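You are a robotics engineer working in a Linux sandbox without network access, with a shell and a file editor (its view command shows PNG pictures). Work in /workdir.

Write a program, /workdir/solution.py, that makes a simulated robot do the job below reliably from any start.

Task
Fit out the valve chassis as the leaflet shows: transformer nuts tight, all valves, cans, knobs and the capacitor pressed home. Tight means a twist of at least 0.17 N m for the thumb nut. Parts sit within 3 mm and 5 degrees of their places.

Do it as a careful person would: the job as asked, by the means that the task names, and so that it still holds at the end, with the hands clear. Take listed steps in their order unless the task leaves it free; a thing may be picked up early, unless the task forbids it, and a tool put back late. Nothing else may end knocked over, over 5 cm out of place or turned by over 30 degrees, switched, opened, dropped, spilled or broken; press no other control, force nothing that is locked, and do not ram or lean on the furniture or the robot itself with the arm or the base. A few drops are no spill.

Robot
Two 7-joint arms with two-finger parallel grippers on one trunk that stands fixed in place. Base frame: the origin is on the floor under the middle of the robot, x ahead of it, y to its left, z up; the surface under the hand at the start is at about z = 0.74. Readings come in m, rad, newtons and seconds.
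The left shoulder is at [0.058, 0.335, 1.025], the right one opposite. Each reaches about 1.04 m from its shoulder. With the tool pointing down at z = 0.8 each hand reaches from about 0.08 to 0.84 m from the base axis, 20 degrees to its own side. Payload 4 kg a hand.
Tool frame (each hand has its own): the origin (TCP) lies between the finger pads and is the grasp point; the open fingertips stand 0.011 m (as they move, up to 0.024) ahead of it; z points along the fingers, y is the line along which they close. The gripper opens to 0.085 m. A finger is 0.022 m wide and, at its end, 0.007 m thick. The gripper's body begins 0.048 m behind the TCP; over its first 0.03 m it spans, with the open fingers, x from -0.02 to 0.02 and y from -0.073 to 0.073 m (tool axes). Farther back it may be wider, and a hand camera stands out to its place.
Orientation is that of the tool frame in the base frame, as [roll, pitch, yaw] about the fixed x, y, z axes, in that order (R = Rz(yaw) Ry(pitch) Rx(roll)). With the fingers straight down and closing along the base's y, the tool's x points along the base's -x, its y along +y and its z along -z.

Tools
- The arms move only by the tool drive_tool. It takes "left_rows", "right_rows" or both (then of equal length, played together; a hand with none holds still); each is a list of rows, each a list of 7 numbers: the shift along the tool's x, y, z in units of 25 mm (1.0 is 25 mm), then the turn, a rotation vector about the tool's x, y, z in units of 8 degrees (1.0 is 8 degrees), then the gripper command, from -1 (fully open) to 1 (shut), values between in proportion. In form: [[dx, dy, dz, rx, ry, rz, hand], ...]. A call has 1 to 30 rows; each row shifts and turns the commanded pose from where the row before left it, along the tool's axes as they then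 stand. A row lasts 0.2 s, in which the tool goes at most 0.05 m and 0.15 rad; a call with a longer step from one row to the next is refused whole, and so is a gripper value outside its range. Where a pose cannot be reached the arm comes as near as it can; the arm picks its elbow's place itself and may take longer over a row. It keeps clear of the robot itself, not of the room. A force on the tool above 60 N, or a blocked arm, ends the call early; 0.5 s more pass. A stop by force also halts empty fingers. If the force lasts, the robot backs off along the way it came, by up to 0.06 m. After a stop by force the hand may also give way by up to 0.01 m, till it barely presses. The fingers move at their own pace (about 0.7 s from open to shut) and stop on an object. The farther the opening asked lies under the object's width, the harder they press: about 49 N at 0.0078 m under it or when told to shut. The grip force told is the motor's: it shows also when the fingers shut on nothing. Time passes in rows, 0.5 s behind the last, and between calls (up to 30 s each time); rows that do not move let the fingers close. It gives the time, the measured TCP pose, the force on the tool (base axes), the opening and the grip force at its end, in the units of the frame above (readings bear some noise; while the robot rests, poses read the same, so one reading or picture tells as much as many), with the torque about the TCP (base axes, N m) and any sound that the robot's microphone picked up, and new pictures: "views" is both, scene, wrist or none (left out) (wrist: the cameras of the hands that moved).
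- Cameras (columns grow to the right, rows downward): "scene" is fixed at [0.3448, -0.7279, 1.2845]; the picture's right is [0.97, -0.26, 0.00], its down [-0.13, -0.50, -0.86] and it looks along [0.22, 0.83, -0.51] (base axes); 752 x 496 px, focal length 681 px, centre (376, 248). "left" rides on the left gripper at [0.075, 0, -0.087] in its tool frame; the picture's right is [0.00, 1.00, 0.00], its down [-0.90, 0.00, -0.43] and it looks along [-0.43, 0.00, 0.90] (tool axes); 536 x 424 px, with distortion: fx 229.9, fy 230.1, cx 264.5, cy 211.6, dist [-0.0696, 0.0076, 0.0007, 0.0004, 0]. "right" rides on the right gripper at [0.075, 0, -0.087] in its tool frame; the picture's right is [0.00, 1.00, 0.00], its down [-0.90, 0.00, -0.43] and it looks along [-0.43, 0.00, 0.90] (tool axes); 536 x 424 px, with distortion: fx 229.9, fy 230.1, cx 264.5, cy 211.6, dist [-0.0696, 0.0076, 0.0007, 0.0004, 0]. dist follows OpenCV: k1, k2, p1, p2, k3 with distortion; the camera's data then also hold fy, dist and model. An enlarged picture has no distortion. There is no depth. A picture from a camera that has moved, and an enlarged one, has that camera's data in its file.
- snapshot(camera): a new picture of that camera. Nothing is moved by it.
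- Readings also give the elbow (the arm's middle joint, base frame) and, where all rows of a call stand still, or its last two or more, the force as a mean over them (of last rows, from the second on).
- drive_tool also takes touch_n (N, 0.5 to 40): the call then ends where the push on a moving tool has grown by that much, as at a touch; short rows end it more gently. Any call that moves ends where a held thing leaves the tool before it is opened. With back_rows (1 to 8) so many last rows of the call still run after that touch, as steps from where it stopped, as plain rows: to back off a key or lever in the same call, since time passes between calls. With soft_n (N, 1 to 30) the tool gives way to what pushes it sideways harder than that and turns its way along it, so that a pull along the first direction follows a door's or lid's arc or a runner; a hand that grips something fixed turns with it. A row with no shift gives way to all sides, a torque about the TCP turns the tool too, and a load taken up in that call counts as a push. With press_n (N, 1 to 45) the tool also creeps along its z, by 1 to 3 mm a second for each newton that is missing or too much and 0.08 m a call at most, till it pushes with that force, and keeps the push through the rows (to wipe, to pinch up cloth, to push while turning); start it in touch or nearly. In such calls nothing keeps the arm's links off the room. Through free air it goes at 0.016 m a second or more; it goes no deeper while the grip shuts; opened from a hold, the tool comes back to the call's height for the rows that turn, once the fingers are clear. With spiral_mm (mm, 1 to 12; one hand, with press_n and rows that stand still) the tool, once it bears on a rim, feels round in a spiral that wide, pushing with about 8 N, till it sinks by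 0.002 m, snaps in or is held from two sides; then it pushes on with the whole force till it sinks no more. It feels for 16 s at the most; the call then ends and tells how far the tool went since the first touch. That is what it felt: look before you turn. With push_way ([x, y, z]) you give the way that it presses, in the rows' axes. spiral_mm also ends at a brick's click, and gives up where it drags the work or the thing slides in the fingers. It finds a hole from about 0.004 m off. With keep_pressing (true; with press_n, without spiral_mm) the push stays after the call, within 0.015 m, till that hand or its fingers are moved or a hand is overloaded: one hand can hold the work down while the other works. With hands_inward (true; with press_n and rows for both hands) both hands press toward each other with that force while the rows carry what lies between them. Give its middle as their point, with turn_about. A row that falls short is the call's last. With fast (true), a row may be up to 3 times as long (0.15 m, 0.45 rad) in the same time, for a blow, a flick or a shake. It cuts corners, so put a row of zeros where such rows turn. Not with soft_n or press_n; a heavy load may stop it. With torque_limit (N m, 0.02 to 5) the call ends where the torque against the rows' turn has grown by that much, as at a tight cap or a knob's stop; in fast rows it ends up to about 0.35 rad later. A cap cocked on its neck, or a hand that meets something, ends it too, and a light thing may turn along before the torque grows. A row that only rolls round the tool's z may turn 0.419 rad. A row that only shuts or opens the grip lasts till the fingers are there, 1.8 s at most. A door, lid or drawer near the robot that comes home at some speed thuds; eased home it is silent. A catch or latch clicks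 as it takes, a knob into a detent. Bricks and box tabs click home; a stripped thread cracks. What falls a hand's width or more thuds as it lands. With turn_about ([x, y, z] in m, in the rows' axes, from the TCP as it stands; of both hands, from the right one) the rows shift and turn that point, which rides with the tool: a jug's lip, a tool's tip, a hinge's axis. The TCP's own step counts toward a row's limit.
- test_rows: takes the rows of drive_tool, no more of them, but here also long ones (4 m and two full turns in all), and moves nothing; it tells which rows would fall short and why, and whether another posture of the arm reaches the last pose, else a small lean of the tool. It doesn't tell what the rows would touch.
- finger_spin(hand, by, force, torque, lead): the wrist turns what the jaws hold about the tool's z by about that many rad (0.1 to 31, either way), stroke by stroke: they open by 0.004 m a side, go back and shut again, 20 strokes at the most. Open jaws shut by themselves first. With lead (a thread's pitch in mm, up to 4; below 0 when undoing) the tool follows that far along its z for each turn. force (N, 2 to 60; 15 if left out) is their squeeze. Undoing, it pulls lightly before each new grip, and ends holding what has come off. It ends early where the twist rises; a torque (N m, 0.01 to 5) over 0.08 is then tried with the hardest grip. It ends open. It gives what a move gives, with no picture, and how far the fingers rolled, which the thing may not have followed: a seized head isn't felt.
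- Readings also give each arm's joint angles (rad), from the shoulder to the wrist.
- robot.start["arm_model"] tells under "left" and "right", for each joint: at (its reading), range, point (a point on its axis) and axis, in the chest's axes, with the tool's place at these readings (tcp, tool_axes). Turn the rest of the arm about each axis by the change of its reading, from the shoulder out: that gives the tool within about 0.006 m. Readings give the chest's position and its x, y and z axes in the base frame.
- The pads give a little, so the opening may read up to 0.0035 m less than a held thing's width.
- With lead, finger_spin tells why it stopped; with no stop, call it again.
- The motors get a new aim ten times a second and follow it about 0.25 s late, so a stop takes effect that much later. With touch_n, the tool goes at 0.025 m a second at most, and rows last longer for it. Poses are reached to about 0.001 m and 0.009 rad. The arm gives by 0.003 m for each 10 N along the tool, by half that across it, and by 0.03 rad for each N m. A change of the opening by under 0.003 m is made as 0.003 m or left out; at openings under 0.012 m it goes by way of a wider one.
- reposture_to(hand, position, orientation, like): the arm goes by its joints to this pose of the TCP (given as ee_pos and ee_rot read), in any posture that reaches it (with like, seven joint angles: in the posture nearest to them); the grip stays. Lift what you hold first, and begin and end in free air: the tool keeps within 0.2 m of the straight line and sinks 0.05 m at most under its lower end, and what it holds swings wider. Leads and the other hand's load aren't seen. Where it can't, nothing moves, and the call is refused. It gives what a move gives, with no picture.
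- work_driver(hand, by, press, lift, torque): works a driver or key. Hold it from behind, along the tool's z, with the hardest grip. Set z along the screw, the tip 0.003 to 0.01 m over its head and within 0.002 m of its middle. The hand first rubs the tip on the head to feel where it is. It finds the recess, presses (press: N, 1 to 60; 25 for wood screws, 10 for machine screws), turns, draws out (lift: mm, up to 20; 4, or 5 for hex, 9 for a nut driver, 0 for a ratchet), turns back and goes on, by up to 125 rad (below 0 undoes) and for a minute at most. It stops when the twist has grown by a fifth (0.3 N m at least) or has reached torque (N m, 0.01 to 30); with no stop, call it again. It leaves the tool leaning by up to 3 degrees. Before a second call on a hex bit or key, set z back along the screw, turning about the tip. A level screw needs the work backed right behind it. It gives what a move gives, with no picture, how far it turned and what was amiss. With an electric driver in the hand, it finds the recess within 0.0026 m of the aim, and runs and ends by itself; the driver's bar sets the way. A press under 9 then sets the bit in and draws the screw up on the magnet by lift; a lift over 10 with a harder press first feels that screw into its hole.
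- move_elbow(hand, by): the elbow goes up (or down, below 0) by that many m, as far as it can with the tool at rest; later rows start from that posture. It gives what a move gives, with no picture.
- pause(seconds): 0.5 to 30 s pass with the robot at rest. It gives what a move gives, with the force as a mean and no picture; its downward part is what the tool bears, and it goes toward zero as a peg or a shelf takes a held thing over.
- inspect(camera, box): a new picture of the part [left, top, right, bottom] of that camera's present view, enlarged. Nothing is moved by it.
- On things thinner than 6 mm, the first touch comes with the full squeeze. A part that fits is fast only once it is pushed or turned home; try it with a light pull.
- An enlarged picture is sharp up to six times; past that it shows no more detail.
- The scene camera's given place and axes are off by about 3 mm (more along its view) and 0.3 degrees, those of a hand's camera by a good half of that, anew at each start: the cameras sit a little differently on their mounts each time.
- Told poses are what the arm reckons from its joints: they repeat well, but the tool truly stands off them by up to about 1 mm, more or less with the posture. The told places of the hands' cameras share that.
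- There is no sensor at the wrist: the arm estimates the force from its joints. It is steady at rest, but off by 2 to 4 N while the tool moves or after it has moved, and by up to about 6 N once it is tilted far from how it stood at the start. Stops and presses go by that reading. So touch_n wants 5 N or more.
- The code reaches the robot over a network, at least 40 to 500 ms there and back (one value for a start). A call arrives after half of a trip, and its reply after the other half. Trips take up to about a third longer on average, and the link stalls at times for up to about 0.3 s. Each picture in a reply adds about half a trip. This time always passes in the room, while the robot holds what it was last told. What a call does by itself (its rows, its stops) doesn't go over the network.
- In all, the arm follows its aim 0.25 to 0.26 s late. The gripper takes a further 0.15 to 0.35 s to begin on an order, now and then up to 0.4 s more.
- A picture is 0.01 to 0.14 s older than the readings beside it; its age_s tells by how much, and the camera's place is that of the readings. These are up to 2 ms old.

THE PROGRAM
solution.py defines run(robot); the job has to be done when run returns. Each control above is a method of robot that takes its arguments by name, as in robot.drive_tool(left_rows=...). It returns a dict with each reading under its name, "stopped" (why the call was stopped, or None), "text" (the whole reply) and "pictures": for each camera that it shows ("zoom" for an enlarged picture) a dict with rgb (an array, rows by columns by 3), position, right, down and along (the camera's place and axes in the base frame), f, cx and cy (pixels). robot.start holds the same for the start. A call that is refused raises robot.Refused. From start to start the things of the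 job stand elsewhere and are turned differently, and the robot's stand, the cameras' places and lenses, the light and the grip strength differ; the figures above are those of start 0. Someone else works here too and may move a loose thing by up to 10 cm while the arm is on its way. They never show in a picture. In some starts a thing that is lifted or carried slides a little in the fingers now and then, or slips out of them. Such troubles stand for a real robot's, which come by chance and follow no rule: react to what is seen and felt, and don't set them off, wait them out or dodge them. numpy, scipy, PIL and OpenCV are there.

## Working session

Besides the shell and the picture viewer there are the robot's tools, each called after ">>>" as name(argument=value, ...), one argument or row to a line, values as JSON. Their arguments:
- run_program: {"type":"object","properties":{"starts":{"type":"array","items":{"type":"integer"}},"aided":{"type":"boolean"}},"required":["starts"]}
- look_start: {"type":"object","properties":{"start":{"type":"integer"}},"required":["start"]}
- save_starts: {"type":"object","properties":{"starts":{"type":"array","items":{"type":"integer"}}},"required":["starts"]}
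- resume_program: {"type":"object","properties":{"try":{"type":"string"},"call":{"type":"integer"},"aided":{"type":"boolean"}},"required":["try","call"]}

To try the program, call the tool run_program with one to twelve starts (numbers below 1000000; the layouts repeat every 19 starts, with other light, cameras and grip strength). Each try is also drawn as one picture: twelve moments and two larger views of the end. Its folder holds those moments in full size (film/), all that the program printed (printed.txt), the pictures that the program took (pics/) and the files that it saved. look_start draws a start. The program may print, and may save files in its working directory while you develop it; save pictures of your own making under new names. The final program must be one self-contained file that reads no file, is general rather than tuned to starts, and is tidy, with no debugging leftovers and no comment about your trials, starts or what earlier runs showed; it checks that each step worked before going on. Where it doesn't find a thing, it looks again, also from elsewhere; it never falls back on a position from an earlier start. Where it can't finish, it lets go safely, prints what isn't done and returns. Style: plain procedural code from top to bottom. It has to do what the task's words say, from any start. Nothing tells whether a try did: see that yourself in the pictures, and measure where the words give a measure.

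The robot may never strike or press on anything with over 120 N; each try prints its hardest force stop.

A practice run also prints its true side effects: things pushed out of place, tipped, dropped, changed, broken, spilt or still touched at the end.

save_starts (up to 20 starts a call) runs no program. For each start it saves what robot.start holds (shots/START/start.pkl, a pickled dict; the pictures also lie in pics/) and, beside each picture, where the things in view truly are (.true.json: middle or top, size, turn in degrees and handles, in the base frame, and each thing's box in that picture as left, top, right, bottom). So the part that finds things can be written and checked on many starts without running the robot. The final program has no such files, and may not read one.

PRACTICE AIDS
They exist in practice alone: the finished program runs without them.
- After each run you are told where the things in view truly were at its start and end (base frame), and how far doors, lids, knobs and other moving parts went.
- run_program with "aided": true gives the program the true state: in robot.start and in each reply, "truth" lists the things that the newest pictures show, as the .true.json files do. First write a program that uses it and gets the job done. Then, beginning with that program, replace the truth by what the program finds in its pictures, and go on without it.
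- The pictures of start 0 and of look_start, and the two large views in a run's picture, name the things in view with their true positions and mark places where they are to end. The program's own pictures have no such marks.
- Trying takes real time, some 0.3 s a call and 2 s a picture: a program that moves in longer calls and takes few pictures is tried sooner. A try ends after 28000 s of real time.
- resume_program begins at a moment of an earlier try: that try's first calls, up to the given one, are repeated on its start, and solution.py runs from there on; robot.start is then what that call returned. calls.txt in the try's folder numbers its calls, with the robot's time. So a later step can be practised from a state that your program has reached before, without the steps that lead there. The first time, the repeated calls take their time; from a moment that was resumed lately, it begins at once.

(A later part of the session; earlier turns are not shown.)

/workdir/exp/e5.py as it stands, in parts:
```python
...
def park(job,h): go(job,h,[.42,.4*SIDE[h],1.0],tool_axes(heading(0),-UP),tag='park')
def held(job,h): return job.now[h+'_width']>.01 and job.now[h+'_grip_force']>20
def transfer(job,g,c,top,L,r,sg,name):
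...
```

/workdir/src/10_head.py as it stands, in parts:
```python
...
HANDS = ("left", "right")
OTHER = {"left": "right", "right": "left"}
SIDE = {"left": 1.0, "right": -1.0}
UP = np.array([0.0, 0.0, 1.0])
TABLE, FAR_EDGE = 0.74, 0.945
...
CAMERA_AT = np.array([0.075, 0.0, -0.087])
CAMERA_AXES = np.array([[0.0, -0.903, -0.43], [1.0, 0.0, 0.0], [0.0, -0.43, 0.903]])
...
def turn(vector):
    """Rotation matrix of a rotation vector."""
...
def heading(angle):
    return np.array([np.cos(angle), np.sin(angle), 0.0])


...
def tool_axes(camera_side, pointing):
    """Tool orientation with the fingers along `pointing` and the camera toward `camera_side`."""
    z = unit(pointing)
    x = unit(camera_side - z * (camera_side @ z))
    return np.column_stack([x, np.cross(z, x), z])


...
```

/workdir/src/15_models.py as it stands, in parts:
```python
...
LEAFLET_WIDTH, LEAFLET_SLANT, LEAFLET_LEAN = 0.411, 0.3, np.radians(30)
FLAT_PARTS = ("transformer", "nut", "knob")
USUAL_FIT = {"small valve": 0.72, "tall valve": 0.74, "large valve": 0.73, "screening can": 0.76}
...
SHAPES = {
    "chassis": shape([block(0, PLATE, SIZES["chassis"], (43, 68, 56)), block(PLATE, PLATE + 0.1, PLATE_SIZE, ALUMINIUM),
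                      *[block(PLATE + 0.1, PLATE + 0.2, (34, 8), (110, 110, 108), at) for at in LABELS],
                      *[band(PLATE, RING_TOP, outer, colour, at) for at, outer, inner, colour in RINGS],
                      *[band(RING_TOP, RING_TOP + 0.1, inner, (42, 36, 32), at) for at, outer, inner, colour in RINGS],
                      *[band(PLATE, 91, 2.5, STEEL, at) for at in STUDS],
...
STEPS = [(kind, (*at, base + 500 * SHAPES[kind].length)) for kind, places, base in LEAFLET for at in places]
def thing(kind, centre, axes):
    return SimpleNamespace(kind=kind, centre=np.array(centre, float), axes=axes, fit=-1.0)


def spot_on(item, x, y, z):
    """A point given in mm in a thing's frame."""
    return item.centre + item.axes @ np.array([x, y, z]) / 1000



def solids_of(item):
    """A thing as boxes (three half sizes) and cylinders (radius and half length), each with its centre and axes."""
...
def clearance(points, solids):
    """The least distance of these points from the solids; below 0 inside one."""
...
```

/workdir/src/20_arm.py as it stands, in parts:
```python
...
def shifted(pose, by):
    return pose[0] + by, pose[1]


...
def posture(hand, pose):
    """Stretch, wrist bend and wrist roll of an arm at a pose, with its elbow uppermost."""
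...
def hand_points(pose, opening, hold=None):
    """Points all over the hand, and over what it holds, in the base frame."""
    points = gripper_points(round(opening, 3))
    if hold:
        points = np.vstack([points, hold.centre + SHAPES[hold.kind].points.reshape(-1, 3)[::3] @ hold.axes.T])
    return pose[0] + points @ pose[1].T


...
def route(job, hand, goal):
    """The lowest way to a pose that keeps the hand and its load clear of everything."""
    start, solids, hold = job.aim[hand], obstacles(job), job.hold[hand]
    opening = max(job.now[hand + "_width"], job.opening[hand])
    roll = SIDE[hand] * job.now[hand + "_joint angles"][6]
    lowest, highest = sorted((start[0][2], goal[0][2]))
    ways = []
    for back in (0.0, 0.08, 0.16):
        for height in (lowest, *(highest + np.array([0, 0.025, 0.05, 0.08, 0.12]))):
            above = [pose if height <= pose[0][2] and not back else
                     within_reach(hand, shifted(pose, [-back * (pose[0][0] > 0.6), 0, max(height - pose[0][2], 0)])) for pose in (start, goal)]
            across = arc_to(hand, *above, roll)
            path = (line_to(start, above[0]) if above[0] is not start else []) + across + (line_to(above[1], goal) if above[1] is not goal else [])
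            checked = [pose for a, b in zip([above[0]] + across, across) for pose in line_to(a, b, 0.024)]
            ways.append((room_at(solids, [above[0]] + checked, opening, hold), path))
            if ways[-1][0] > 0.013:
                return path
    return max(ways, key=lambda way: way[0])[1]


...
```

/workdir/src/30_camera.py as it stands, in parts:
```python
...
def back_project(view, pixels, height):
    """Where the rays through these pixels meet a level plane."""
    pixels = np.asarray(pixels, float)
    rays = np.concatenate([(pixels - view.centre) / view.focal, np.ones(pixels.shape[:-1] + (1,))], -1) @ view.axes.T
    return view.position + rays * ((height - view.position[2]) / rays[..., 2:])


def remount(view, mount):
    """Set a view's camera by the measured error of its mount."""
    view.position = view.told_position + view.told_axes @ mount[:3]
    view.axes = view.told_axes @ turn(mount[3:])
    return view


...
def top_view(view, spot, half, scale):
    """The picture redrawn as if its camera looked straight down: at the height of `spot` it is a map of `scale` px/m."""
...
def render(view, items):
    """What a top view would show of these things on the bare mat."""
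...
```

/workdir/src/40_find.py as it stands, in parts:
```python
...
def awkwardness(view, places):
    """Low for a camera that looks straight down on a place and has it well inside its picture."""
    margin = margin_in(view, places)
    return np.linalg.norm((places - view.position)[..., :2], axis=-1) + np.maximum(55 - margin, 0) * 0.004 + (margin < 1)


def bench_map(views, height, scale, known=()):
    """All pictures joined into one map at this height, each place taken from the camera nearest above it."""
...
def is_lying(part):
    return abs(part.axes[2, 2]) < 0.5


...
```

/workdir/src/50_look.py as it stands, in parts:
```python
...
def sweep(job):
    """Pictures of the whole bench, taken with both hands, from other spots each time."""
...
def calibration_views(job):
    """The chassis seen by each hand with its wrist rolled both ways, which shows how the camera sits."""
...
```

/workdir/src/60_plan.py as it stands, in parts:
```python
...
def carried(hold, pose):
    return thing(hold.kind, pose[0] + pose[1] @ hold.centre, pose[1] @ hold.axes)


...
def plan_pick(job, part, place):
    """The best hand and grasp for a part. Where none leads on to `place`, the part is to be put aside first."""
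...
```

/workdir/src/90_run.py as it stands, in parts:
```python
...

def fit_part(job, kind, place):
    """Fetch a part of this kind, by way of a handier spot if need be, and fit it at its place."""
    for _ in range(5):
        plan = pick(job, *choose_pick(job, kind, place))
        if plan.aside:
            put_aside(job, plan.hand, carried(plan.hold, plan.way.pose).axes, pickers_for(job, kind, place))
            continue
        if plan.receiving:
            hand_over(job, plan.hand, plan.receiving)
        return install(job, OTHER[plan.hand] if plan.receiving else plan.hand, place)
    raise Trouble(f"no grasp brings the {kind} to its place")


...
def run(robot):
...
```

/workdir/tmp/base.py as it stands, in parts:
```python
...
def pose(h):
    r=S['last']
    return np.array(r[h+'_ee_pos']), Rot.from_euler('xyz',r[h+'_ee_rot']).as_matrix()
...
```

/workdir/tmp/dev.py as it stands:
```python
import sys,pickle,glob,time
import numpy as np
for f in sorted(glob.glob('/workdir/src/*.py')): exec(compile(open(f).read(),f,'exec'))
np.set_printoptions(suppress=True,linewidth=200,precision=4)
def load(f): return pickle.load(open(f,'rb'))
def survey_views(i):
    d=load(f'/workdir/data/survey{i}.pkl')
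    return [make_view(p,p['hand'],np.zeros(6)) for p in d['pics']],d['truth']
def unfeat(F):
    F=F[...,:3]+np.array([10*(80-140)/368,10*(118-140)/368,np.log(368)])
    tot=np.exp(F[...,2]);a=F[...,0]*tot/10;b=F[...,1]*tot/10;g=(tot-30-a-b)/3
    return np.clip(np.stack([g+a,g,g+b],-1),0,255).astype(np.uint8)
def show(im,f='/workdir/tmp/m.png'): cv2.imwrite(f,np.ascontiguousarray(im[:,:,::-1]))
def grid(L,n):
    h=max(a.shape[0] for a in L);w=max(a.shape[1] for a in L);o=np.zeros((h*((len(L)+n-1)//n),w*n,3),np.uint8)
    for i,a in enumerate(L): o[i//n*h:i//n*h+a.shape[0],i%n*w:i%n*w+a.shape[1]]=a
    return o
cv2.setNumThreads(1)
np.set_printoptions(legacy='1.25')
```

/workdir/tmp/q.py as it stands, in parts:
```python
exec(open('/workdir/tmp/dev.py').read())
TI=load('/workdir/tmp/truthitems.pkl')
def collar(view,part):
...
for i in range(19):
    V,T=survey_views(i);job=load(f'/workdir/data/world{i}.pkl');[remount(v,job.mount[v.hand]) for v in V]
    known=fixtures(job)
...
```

View /workdir/start0/pics/000_scene.png

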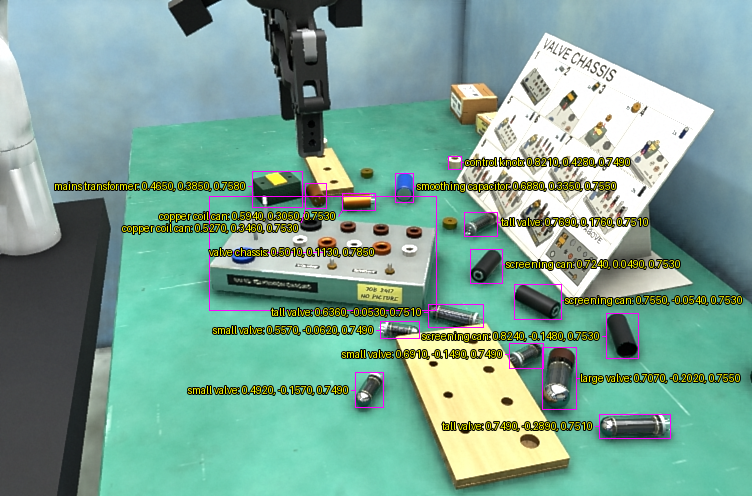

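```bash
cd /workdir && cat > tmp/mock.py <<'EOF'
import sys,copy,traceback
exec(open('/workdir/tmp/dev.py').read())
from scipy.spatial import cKDTree
class Mock:
    class Refused(Exception): pass
    def __init__(s,i):
        s.w=load(f'/workdir/data/world{i}.pkl');s.items=s.w.loose;s.t=0;s.cpu=time.process_time();s.cput=0;s.calls=0;s.warn=[];s.done=[]
        TI=load('/workdir/tmp/truthitems.pkl')[i]
        extra=[p for p in s.items if p.kind=='nut']+[max((p for p in s.items if p.kind=='knob'),key=lambda p:min(np.linalg.norm(p.centre-q.centre) for q in TI if q.kind=='knob'))]
        s.items=[thing(q.kind,q.centre,q.axes) for q in TI[1:]]+extra
        for p in s.items:
            if is_lying(p): p.axes=tool_axes(UP,p.axes[:,2]*[1,1,0]);p.centre[2]=TABLE+SHAPES[p.kind].radius
            else: p.axes=tool_axes(p.axes[:,0],UP*np.sign(p.axes[2,2]))
        R=tool_axes(heading(np.pi),-UP)
        R=Rotation.from_euler('xyz',[-3.141,0,-3.14]).as_matrix()
        s.pose={'left':(np.array([.469,.274,1.043]),R),'right':(np.array([.43,-.16,1.075]),R)}
        s.width=dict.fromkeys(HANDS,.085);s.held=dict.fromkeys(HANDS);s.start=s.reply()
    def reply(s,stopped=None,**k):
        r=dict(time_s=s.t,stopped=stopped,text='',**k)
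        for h in HANDS:
            r[h+'_ee_pos']=s.pose[h][0].tolist();r[h+'_ee_rot']=Rotation.from_matrix(s.pose[h][1]).as_euler('xyz').tolist();r[h+'_width']=s.width[h]
            r[h+'_joint angles']=[0]*6+[SIDE[h]*posture(h,s.pose[h])[2]];r[h+'_elbow']=[0,0,1.4];r[h+'_force']=[0,0,0];r[h+'_grip_force']=0
        s.cpu=time.process_time();return r
    def enter(s):
        d=time.process_time()-s.cpu;s.cput+=d;s.t+=d+.3;s.calls+=1
    def say(s,m):
        fn=[f.name for f in traceback.extract_stack() if 'src/' in f.filename and f.name not in('run','drive','glide','send','fit_part')]
        s.warn.append(f"[{len(s.done)}] {'>'.join(fn)}: {m}")
    def solids(s,skip=()):
        return [(np.array([0.6,s.w.wall+.5,1.]),np.eye(3),np.array([1,.5,1.]))]+[x for it in [s.w.chassis]+s.w.furniture+s.items if not any(it is k for k in skip) for x in solids_of(it)]
    def drive_tool(s,left_rows=None,right_rows=None,views=None,touch_n=None,press_n=None,**k):
        s.enter();rows={h:r for h,r in zip(HANDS,(left_rows,right_rows)) if r};n=len(next(iter(rows.values())));assert n<=30
        stopped=None;heard='';worst={}
        def note(k,v,lim):
            if v<lim: worst[k]=min(worst.get(k,9),round(v,4))
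        for i in range(n):
            s.t+=.2
            for h,R in rows.items():
                r=np.array(R[i]);d=r[:3]*.025;a=r[3:6]*np.radians(8)
                if np.linalg.norm(d)>.05 or np.linalg.norm(a)>.15: raise s.Refused(f'long step {np.linalg.norm(d)} {np.linalg.norm(a)}')
                p,Q=s.pose[h];old=posture(h,s.pose[h]);s.pose[h]=(p+Q@d,Q@turn(a));st,be,ro=posture(h,s.pose[h])
                note(h+' stretch',.735-st,0);note(h+' near',st-.25,0);note(h+' roll',3.0-abs(ro),0);note(h+' bend',2.05-be,0);note(h+' rolljump',1-abs(ro-old[2]),0)
                w=(1-r[6])/2*.085;it=s.held[h]
                if it and w>it[2]-.001:
                    s.held[h]=None
                    if s.held[OTHER[h]] is None and getattr(it[0],'home',0): s.done.append(it[0])
                if not s.held[h]:
                    if w<s.width[h]-.003 and w<.005:
                        tip=s.pose[h][0]+s.pose[h][1][:,2]*.018
                        c=min(s.items,key=lambda q:clearance(tip[None],solids_of(q)))
                        if clearance(tip[None],solids_of(c))<.006:
                            y=s.pose[h][1][:,1]@c.axes;M=SHAPES[c.kind]
                            w=(.052 if abs(y[0])>.7 else .072) if c.kind=='transformer' else M.length if abs(y[2])>.7 else 2*M.radius
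                            s.held[h]=(c,thing(c.kind,(c.centre-s.pose[h][0])@s.pose[h][1],s.pose[h][1].T@c.axes),w);w-=.001
                    s.width[h]=w
                it=s.held[h]
                if it:
                    c=carried(it[1],s.pose[h]);M=SHAPES[c.kind]
                    if touch_n or press_n:
                        loc=(c.centre-s.w.chassis.centre)@s.w.chassis.axes*1000
                        pl=[p for k_,p in STEPS if k_==c.kind and np.hypot(*(loc[:2]-p[:2]))<3]
                        if pl and c.axes[2,2]>.99:
                            z=TABLE+pl[0][2]/1000+(0 if press_n else {'transformer':0,'nut':.006}.get(c.kind,.005))
                            if c.centre[2]<z or press_n: s.pose[h]=shifted(s.pose[h],UP*(z-c.centre[2]));stopped='touch';heard='snap'*bool(press_n);it[0].home=1
                    c=carried(it[1],s.pose[h]);it[0].centre,it[0].axes=c.centre,c.axes
            pts={}
            for h in HANDS:
                near=[x[0] for x in s.held.values() if x];pts[h]=hand_points(s.pose[h],s.width[h])
                if h in rows:
                    tight=touch_n or press_n or n<5
                    so=[x for x in s.solids(near) if np.linalg.norm(x[0]-s.pose[h][0])<.3 or len(x[2])==3]
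                    note(h+' hand',min(clearance(pts[h],so),pts[h][:,2].min()-TABLE),-.0012 if tight else 0.001)
                    if s.held[h] and not tight: note(h+' load',clearance(hand_points(s.pose[h],s.width[h],s.held[h][1])[len(pts[h]):],so),.004)
            if np.linalg.norm(s.pose['left'][0]-s.pose['right'][0])<.5: note('hands',cKDTree(pts['left']).query(pts['right'])[0].min(),.003 if n<5 or touch_n else .012)
            if stopped: break
        s.t+=.5+.8*(n==1)
        if worst: s.say(worst)
        return s.reply(stopped,**({'heard':heard} if heard else {}))
    def finger_spin(s,hand,**k):
        s.enter();c=s.held[hand][0];s.held[hand]=None;c.centre=c.centre-.006*UP;s.pose[hand]=shifted(s.pose[hand],-.006*UP);s.width[hand]+=.008;s.done.append(c)
        return s.reply('the twist at the wrist rose to the torque asked for')
    def move_elbow(s,**k): s.enter();return s.reply()
    def inspect(s,camera,box):
        s.enter();p,Q=s.pose[camera];z=536/(box[2]-box[0]);A=Rotation.from_matrix(Q@CAMERA_AXES).as_matrix()
        v=SimpleNamespace(position=p+Q@CAMERA_AT,axes=A,focal=230*z,centre=(np.array([264.5,211.6])-box[:2])*z,image=np.empty((424,536)))
        its=[it for it in [s.w.chassis]+s.w.furniture+s.items if ((it.centre+SHAPES[it.kind].points.reshape(-1,3)@it.axes.T-v.position)@A[:,2]).min()>.02]
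        F=render(v,its);rgb=unfeat(F);pl=back_project(v,np.dstack(np.meshgrid(np.arange(536),np.arange(424))),TABLE);rgb[(pl[...,1]>s.w.wall)&(F[...,3]<.5)]=(120,140,180)
        return s.reply(pictures={'zoom':dict(rgb=rgb,position=v.position,right=A[:,0],down=A[:,1],along=A[:,2],f=v.focal,cx=v.centre[0]+.5,cy=v.centre[1]+.5)})
FAST='-p' not in sys.argv
if FAST:
    def survey(job):
        for h in HANDS: job.hold[h],job.opening[h]=None,.06
        m=job.robot;job.chassis=copy.deepcopy(m.w.chassis);job.furniture=m.w.furniture;job.wall=m.w.wall
        if '-s' in sys.argv: sweep(job);calibration_views(job)
        job.loose=[thing(p.kind,p.centre,p.axes) for p in m.items if not any(p is d for d in m.done)]
    def look_closely(job,hand,part): pass
    def fit_chassis(*a,**k): return 20
    def look(*a): pass
_pick=pick
def pick(job,plan,place):
    p=_pick(job,plan,place);job.robot.log.append(f"{p.part.kind[:3]}{p.hand[0].upper()}{'h' if p.receiving else ''}{'A' if p.aside else ''}{p.cost:.0f}");return p
for i in [int(a) for a in sys.argv[1:] if a[0]!='-']:
    m=Mock(i);m.log=[]
    try: run(m)
    except Exception: traceback.print_exc(limit=-3)
    print(i,'done',len(m.done),'t',round(m.t),'cpu',round(m.cput),'calls',m.calls,' '.join(m.log));[print('   ',w) for w in m.warn[:8]];sys.stdout.flush()
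EOF
export OMP_NUM_THREADS=1; time timeout 500 python3 tmp/mock.py -s 0
```

```text
0 done 18 t 688 cpu 36 calls 307 traL1 nutL3 nutL3 capLh1 larRh2 talRh3 talRh4 talRh10 smaLh2 smaLh3 smaRA14 smaRh2 scrLh3 scrRh3 scrRh4 coiLh3 coiLh3 knoL0 knoL1
    [15] hand_over>feel_toward: {'hands': 0.0021}
real	0m41.136s
user	0m40.848s
sys	0m0.267s
```

```bash
cd /workdir && export OMP_NUM_THREADS=1; (python3 tmp/mock.py 1 2 3 4 5 6 7 8 9 > tmp/a.txt 2>&1 & python3 tmp/mock.py 10 11 12 13 14 15 16 17 18 > tmp/b.txt 2>&1; wait); cat tmp/a.txt tmp/b.txt | cut -c1-260
```

```text
1 done 18 t 642 cpu 29 calls 297 traL2 nutL3 nutLA13 nutL5 capLh1 larLh2 talRh1 talRh1 talRh3 smaRh2 smaRh4 smaRh5 scrLh1 scrRh1 scrRh1 coiLh4 coiLh5 knoL0 knoL1
    [6] hand_over>travel: {'hands': 0.0023}
    [11] hand_over>feel_toward: {'hands': 0.0021}
    [12] hand_over>feel_toward: {'hands': 0.0021}
    [13] hand_over>feel_toward: {'hands': 0.0021}
2 done 18 t 638 cpu 32 calls 294 traL0 nutL4 nutL4 capLh5 larRh1 talRh1 talRh4 talRh5 smaRh3 smaRh4 smaLh6 scrRh3 scrRh7 scrRA13 scrRh1 coiLh4 coiRh3 knoL0 knoL1
    [13] hand_over>feel_toward: {'hands': 0.0021}
Setback: no grasp brings the nut to its place.
Setback: no grasp brings the nut to its place.
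Setback: no grasp brings the nut to its place.
Setback: no grasp brings the nut to its place.
Setback: no grasp brings the nut to its place.
Setback: no grasp brings the nut to its place.
Not done: nut.
Not done: capacitor.
Not done: large valve.
Not done: tall valve.
Not done: tall valve.
Not done: tall valve.
Not done: small valve.
Not done: small valve.
Not done: small valve.
Not done: screening can.
Not done: screening can.
Not done: screening can.
Not done: coil can.
Not done: coil can.
Not done: knob.
Not done: knob.
3 done 2 t 565 cpu 20 calls 293 traL1 nutL3 nutLA13 nutLA12 nutLA12 nutLA12 nutLA12 nutLA13 nutLA12 nutLA12 nutLA12 nutLA12 nutLA13 nutLA12 nutLA12 nutLA12 nutLA12 nutLA13 nutLA12 nutLA12 nutLA12 nutLA12 nutLA13 nutLA12 nutLA12 nutLA12 nutLA12 nutLA13 nutLA12 
Setback: no grasp brings the tall valve to its place.
Setback: no grasp brings the tall valve to its place.
Setback: no grasp brings the tall valve to its place.
Setback: no grasp brings the tall valve to its place.
Setback: no grasp brings the tall valve to its place.
Setback: no grasp brings the tall valve to its place.
Not done: tall valve.
Not done: small valve.
Not done: small valve.
Not done: small valve.
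Not done: screening can.
Not done: screening can.
Not done: screening can.
Not done: coil can.
Not done: coil can.
Not done: knob.
Not done: knob.
4 done 7 t 775 cpu 49 calls 375 traL1 nutL3 nutL4 capLh4 larLh1 talRh1 talRh3 smaRA13 scrRA13 scrRA12 scrRA12 scrRA12 scrRA12 scrRA12 scrRA12 scrRA12 scrRA12 scrRA12 scrRA12 scrRA12 scrRA12 scrRA12 scrRA12 scrRA12 scrRA12 scrRA12 scrRA12 scrRA12 scrRA12 scrRA1
5 done 18 t 650 cpu 33 calls 294 traL1 nutL3 nutL3 capLh1 larRh6 talRh2 talRh3 talLh7 smaLh3 smaRh3 smaRh5 scrRh1 scrRh2 scrRA13 scrRh1 coiLh4 coiLh7 knoL0 knoL1
    [5] hand_over>travel: {'hands': 0.0081}
    [11] hand_over>feel_toward: {'hands': 0.0021}
    [13] hand_over>feel_toward: {'hands': 0.0021}
6 done 18 t 627 cpu 32 calls 289 traL6 nutR3 nutL4 capRh1 larRh3 talRh1 talRh3 talRh5 smaRh2 smaLh2 smaRh4 scrRh1 scrRh2 scrRh8 coiLh3 coiLA16 coiLh3 knoL1 knoL2
    [3] hand_over>travel: {'hands': 0.0065}
    [11] hand_over>feel_toward: {'hands': 0.0021}
    [15] hand_over>feel_toward: {'hands': 0.0021}
7 done 18 t 661 cpu 34 calls 303 traL2 nutL3 nutL4 capLh1 larRh4 talRh1 talRh3 talRh4 smaRh2 smaRh2 smaRh3 scrRh1 scrRh2 scrRA13 scrRh1 coiLh5 coiLA16 coiRh1 knoL0 knoL1
    [11] hand_over>feel_toward: {'hands': 0.0021}
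    [12] hand_over>feel_toward: {'hands': 0.0021}
    [13] hand_over>feel_toward: {'hands': 0.0021}
    [15] hand_over>feel_toward: {'hands': 0.0021}
8 done 18 t 686 cpu 35 calls 311 traL0 nutL3 nutL4 capLh1 larRh4 talRh4 talLh4 talRh7 smaRh3 smaRA14 smaRh3 smaRA15 smaLh2 scrRh2 scrLh3 scrRh5 coiLh4 coiLA14 coiLh1 knoL0 knoL1
    [11] hand_over>feel_toward: {'hands': 0.0021}
    [12] hand_over: {'left hand': -0.009}
    [12] install>approach>travel: {'left hand': -0.0013}
    [15] hand_over>feel_toward: {'hands': 0.0021}
9 done 18 t 615 cpu 24 calls 283 traL1 nutL3 nutL4 capLh4 larRh2 talRh2 talRh3 talRh4 smaRh3 smaRh5 smaRh8 scrRh2 scrRh3 scrRh6 coiLh4 coiLh2 knoL0 knoL1
    [14] install>approach>travel: {'hands': 0.0038}
    [15] hand_over>feel_toward: {'hands': 0.0021}
10 done 18 t 646 cpu 25 calls 296 traL1 nutL3 nutL4 capLh1 larRA13 larRh2 talRh1 talRh2 talRh2 smaRh2 smaRh4 smaRh5 scrR0 scrRh1 scrLh6 coiLh3 coiLA14 coiRh1 knoL0 knoL1
    [12] hand_over>travel: {'hands': 0.0102}
    [12] hand_over>feel_toward: {'hands': 0.0021}
    [15] hand_over>travel: {'hands': 0.0033}
    [15] hand_over>feel_toward: {'hands': 0.0021}
11 done 18 t 629 cpu 32 calls 286 traL2 nutL3 nutL3 capLh1 larRh2 talRh2 talRh2 talRh3 smaRh2 smaRh3 smaRh3 scrRh1 scrRh3 scrLh4 coiLh4 coiLh3 knoL0 knoL1
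    [11] hand_over>feel_toward: {'hands': 0.0021}
12 done 18 t 651 cpu 29 calls 300 traL1 nutL3 nutL3 capLh8 larRh4 talRh1 talRh2 talRh4 smaRh3 smaRh4 smaRh7 scrRh2 scrRh3 scrRh4 coiLA14 coiLh5 coiLA17 coiLh1 knoL0 knoL1
    [11] hand_over>feel_toward: {'hands': 0.0021}
    [15] hand_over>feel_toward: {'hands': 0.0021}
13 done 18 t 668 cpu 34 calls 301 traL0 nutL3 nutL4 capLh3 larRh3 talLh3 talLh3 talRh6 smaRh3 smaRh5 smaRA13 smaLh3 scrRh1 scrRh2 scrRA14 scrLh1 coiLh3 coiLh2 knoR1 knoL1
    [10] hand_over>travel: {'hands': 0.0047}
    [11] hand_over>feel_toward: {'hands': 0.0021}
    [12] hand_over>feel_toward: {'hands': 0.0021}
    [13] hand_over>travel: {'hands': 0.0016}
    [13] hand_over>feel_toward: {'hands': 0.0021}
    [15] hand_over>feel_toward: {'hands': 0.0021}
Setback: no grasp brings the small valve to its place.
Setback: no grasp brings the small valve to its place.
Setback: no grasp brings the small valve to its place.
Setback: no grasp brings the small valve to its place.
Setback: no grasp brings the small valve to its place.
Setback: no grasp brings the small valve to its place.
Not done: small valve.
Not done: screening can.
Not done: screening can.
Not done: screening can.
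Not done: coil can.
Not done: coil can.
Not done: knob.
Not done: knob.
14 done 10 t 936 cpu 76 calls 443 traL1 nutL3 nutL3 capLh1 larRA14 larRh2 talRh1 talRh3 talRA13 talRh1 smaRh2 smaRh2 scrRA13 scrLA14 scrLA12 scrLA12 scrLA12 scrLA12 scrLA12 scrLA12 scrLA12 scrLA12 scrLA12 scrLA12 scrLA12 scrLA12 scrLA12 scrLA12 scrLA12 scrLA12
    [4] hand_over>travel: {'hands': 0.0104}
Setback: no grasp brings the screening can to its place.
Setback: no grasp brings the screening can to its place.
Setback: no grasp brings the screening can to its place.
Setback: no grasp brings the screening can to its place.
Setback: no grasp brings the screening can to its place.
Setback: no grasp brings the screening can to its place.
Not done: screening can.
Not done: coil can.
Not done: coil can.
Not done: knob.
Not done: knob.
15 done 13 t 1010 cpu 44 calls 498 traL0 nutLA13 nutL3 nutLA13 nutL4 capLh4 larRh2 talRh1 talRh3 talLh12 smaRh2 smaRh2 smaRA19 smaRh2 scrR2 scrRh3 knoLA13 knoLA12 knoLA12 knoLA12 knoLA12 knoLA12 knoLA12 knoLA12 knoLA12 knoLA12 knoLA12 knoLA12 knoLA12 knoLA12 k
    [9] hand_over>travel: {'hands': 0.0014}
16 done 18 t 683 cpu 27 calls 314 traL2 nutL3 nutLA13 nutL3 capLh2 larRh2 talRh3 talRh9 talLA13 talRh2 smaRh7 smaRh3 smaLh12 scrRh2 scrLh5 scrRA14 scrRh1 coiLh5 coiLh7 knoL0 knoL1
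    [4] hand_over>travel: {'hands': 0.0022}
    [5] hand_over>travel: {'hands': 0.0017}
    [8] hand_over>travel: {'hands': 0.0117}
    [11] hand_over>feel_toward: {'hands': 0.0021}
    [13] hand_over>feel_toward: {'hands': 0.0021}
    [15] install>approach>travel: {'hands': 0.0073}
Setback: no grasp brings the small valve to its place.
Setback: no grasp brings the small valve to its place.
Setback: no grasp brings the small valve to its place.
Setback: no grasp brings the small valve to its place.
Setback: no grasp brings the small valve to its place.
Setback: no grasp brings the small valve to its place.
Not done: small valve.
Not done: screening can.
Not done: screening can.
Not done: screening can.
Not done: coil can.
Not done: coil can.
Not done: knob.
Not done: knob.
17 done 10 t 911 cpu 49 calls 444 traLA16 traL1 nutL3 nutL4 capLh6 larRh2 talRh1 talRh2 talLA16 talLh1 smaRh3 smaRh6 scrLA12 scrLA12 scrLA12 scrLA12 scrLA12 scrLA12 scrLA12 scrLA12 scrLA12 scrLA12 scrLA12 scrLA12 scrLA12 scrLA12 scrLA12 scrLA12 scrLA12 scrLA12
    [9] hand_over>travel: {'hands': 0.0032}
18 done 18 t 655 cpu 27 calls 304 traL0 nutL3 nutLA14 nutL3 capLh4 larRh2 talR0 talRh1 talRh6 smaRh3 smaRA14 smaRh3 smaRA17 smaRh6 scrRh1 scrRh2 scrRh5 coiRh3 coiLh3 knoL0 knoL1
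    [11] hand_over>feel_toward: {'hands': 0.0021}
    [15] hand_over>feel_toward: {'hands': 0.0021}
```

```bash
cd /workdir && export OMP_NUM_THREADS=1; cat > tmp/q.py <<'EOF'
import sys;sys.argv=['x']
exec(open('/workdir/tmp/mock.py').read())
L=[]
for i,k in ((4,'tall valve'),(14,'small valve'),(15,'screening can'),(17,'small valve'),(15,'tall valve'),(16,'small valve')):
    m=Mock(i);job=SimpleNamespace(robot=m,now=m.start,chassis=m.w.chassis,furniture=m.w.furniture,loose=m.items,fitted=[],wall=m.w.wall,hold=dict.fromkeys(HANDS),aim=dict(m.pose))
    place=[p for kk,p in STEPS if kk==k][-1]
    ps=[(plan_pick(job,p,place).cost,p) for p in m.items if p.kind==k];c,p=max(ps,key=lambda x:x[0])
    print(i,k,[round(x[0],1) for x in ps],p.centre,p.axes[:,2])
    V,T=survey_views(i);v=min(V,key=lambda v:awkwardness(v,p.centre));remount(v,m.w.mount[v.hand])
    t=top_view(v,p.centre,.11,1500);a=unfeat(t.image);b=unfeat(render(t,[job.chassis]+job.furniture+m.items));L+=[a,b]
show(grid(L,4))
m=Mock(3);print([np.round(spot_on(m.w.chassis,*p),3) for k,p in STEPS[:4]])
EOF
python3 tmp/q.py
```

```text
4 tall valve [inf, 2.3, 4.4] [ 0.68  -0.164  0.751] [ 0.2924 -0.9563  0.    ]
14 small valve [3.3, 3.4, inf] [ 0.585  -0.022   0.7495] [-0.8988  0.4384  0.    ]
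15 screening can [inf, 2.9, 3.7] [ 0.914 -0.147  0.753] [ 0.6561 -0.7547  0.    ]
17 small valve [inf, 7.1, 5.5] [ 0.541  -0.247   0.7495] [0.2419 0.9703 0.    ]
15 tall valve [12.4, 4.6, 3.4] [ 0.513 -0.261  0.751] [-0.0872 -0.9962  0.    ]
16 small valve [12.7, 8.0, 14.7] [ 0.721  -0.224   0.7495] [-0.7771 -0.6293  0.    ]
[array([0.703, 0.093, 0.803]), array([0.678, 0.1  , 0.826]), array([0.728, 0.087, 0.826]), array([0.626, 0.115, 0.82 ])]
```

View /workdir/tmp/m.png

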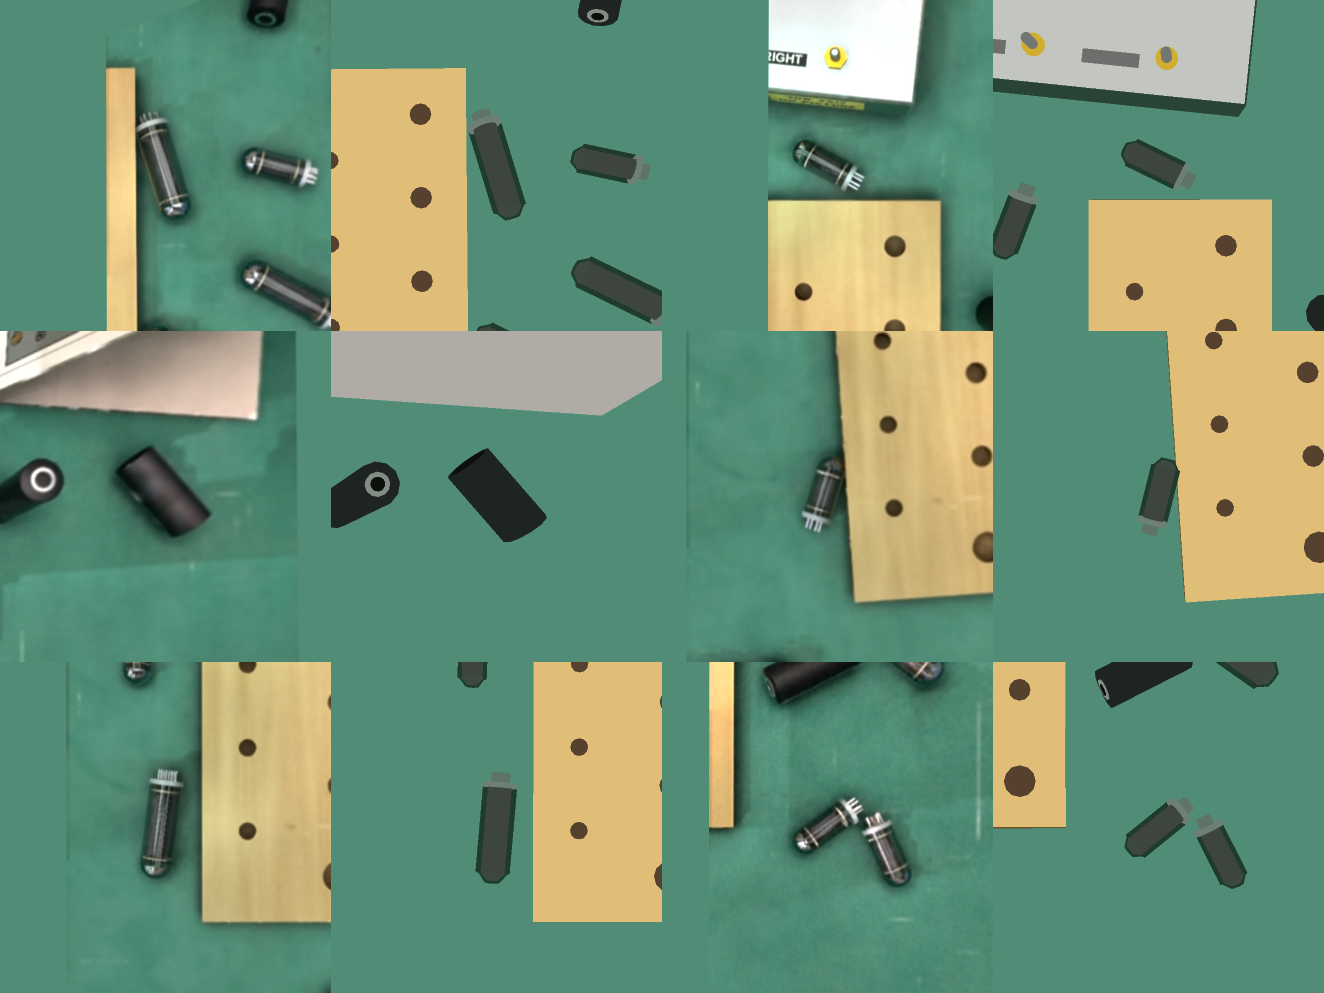

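```bash
cd /workdir && export OMP_NUM_THREADS=1; cat > tmp/q.py <<'EOF'
exec(open('/workdir/tmp/dev.py').read())
L=[]
for i in range(19):
    V,T=survey_views(i);w=load(f'data/world{i}.pkl')
    for v in V: remount(v,w.mount[v.hand])
    m=bench_map(V,TABLE,420,[w.chassis]+w.furniture+w.loose)
    a=unfeat(m.image);c=int((0.8-0.24)*420);a[:,int((FAR_EDGE-.24)*420)]=(255,0,0);L.append(a[:,c:])
show(grid(L,10))
EOF
python3 tmp/q.py
```

```text
(no output)
```

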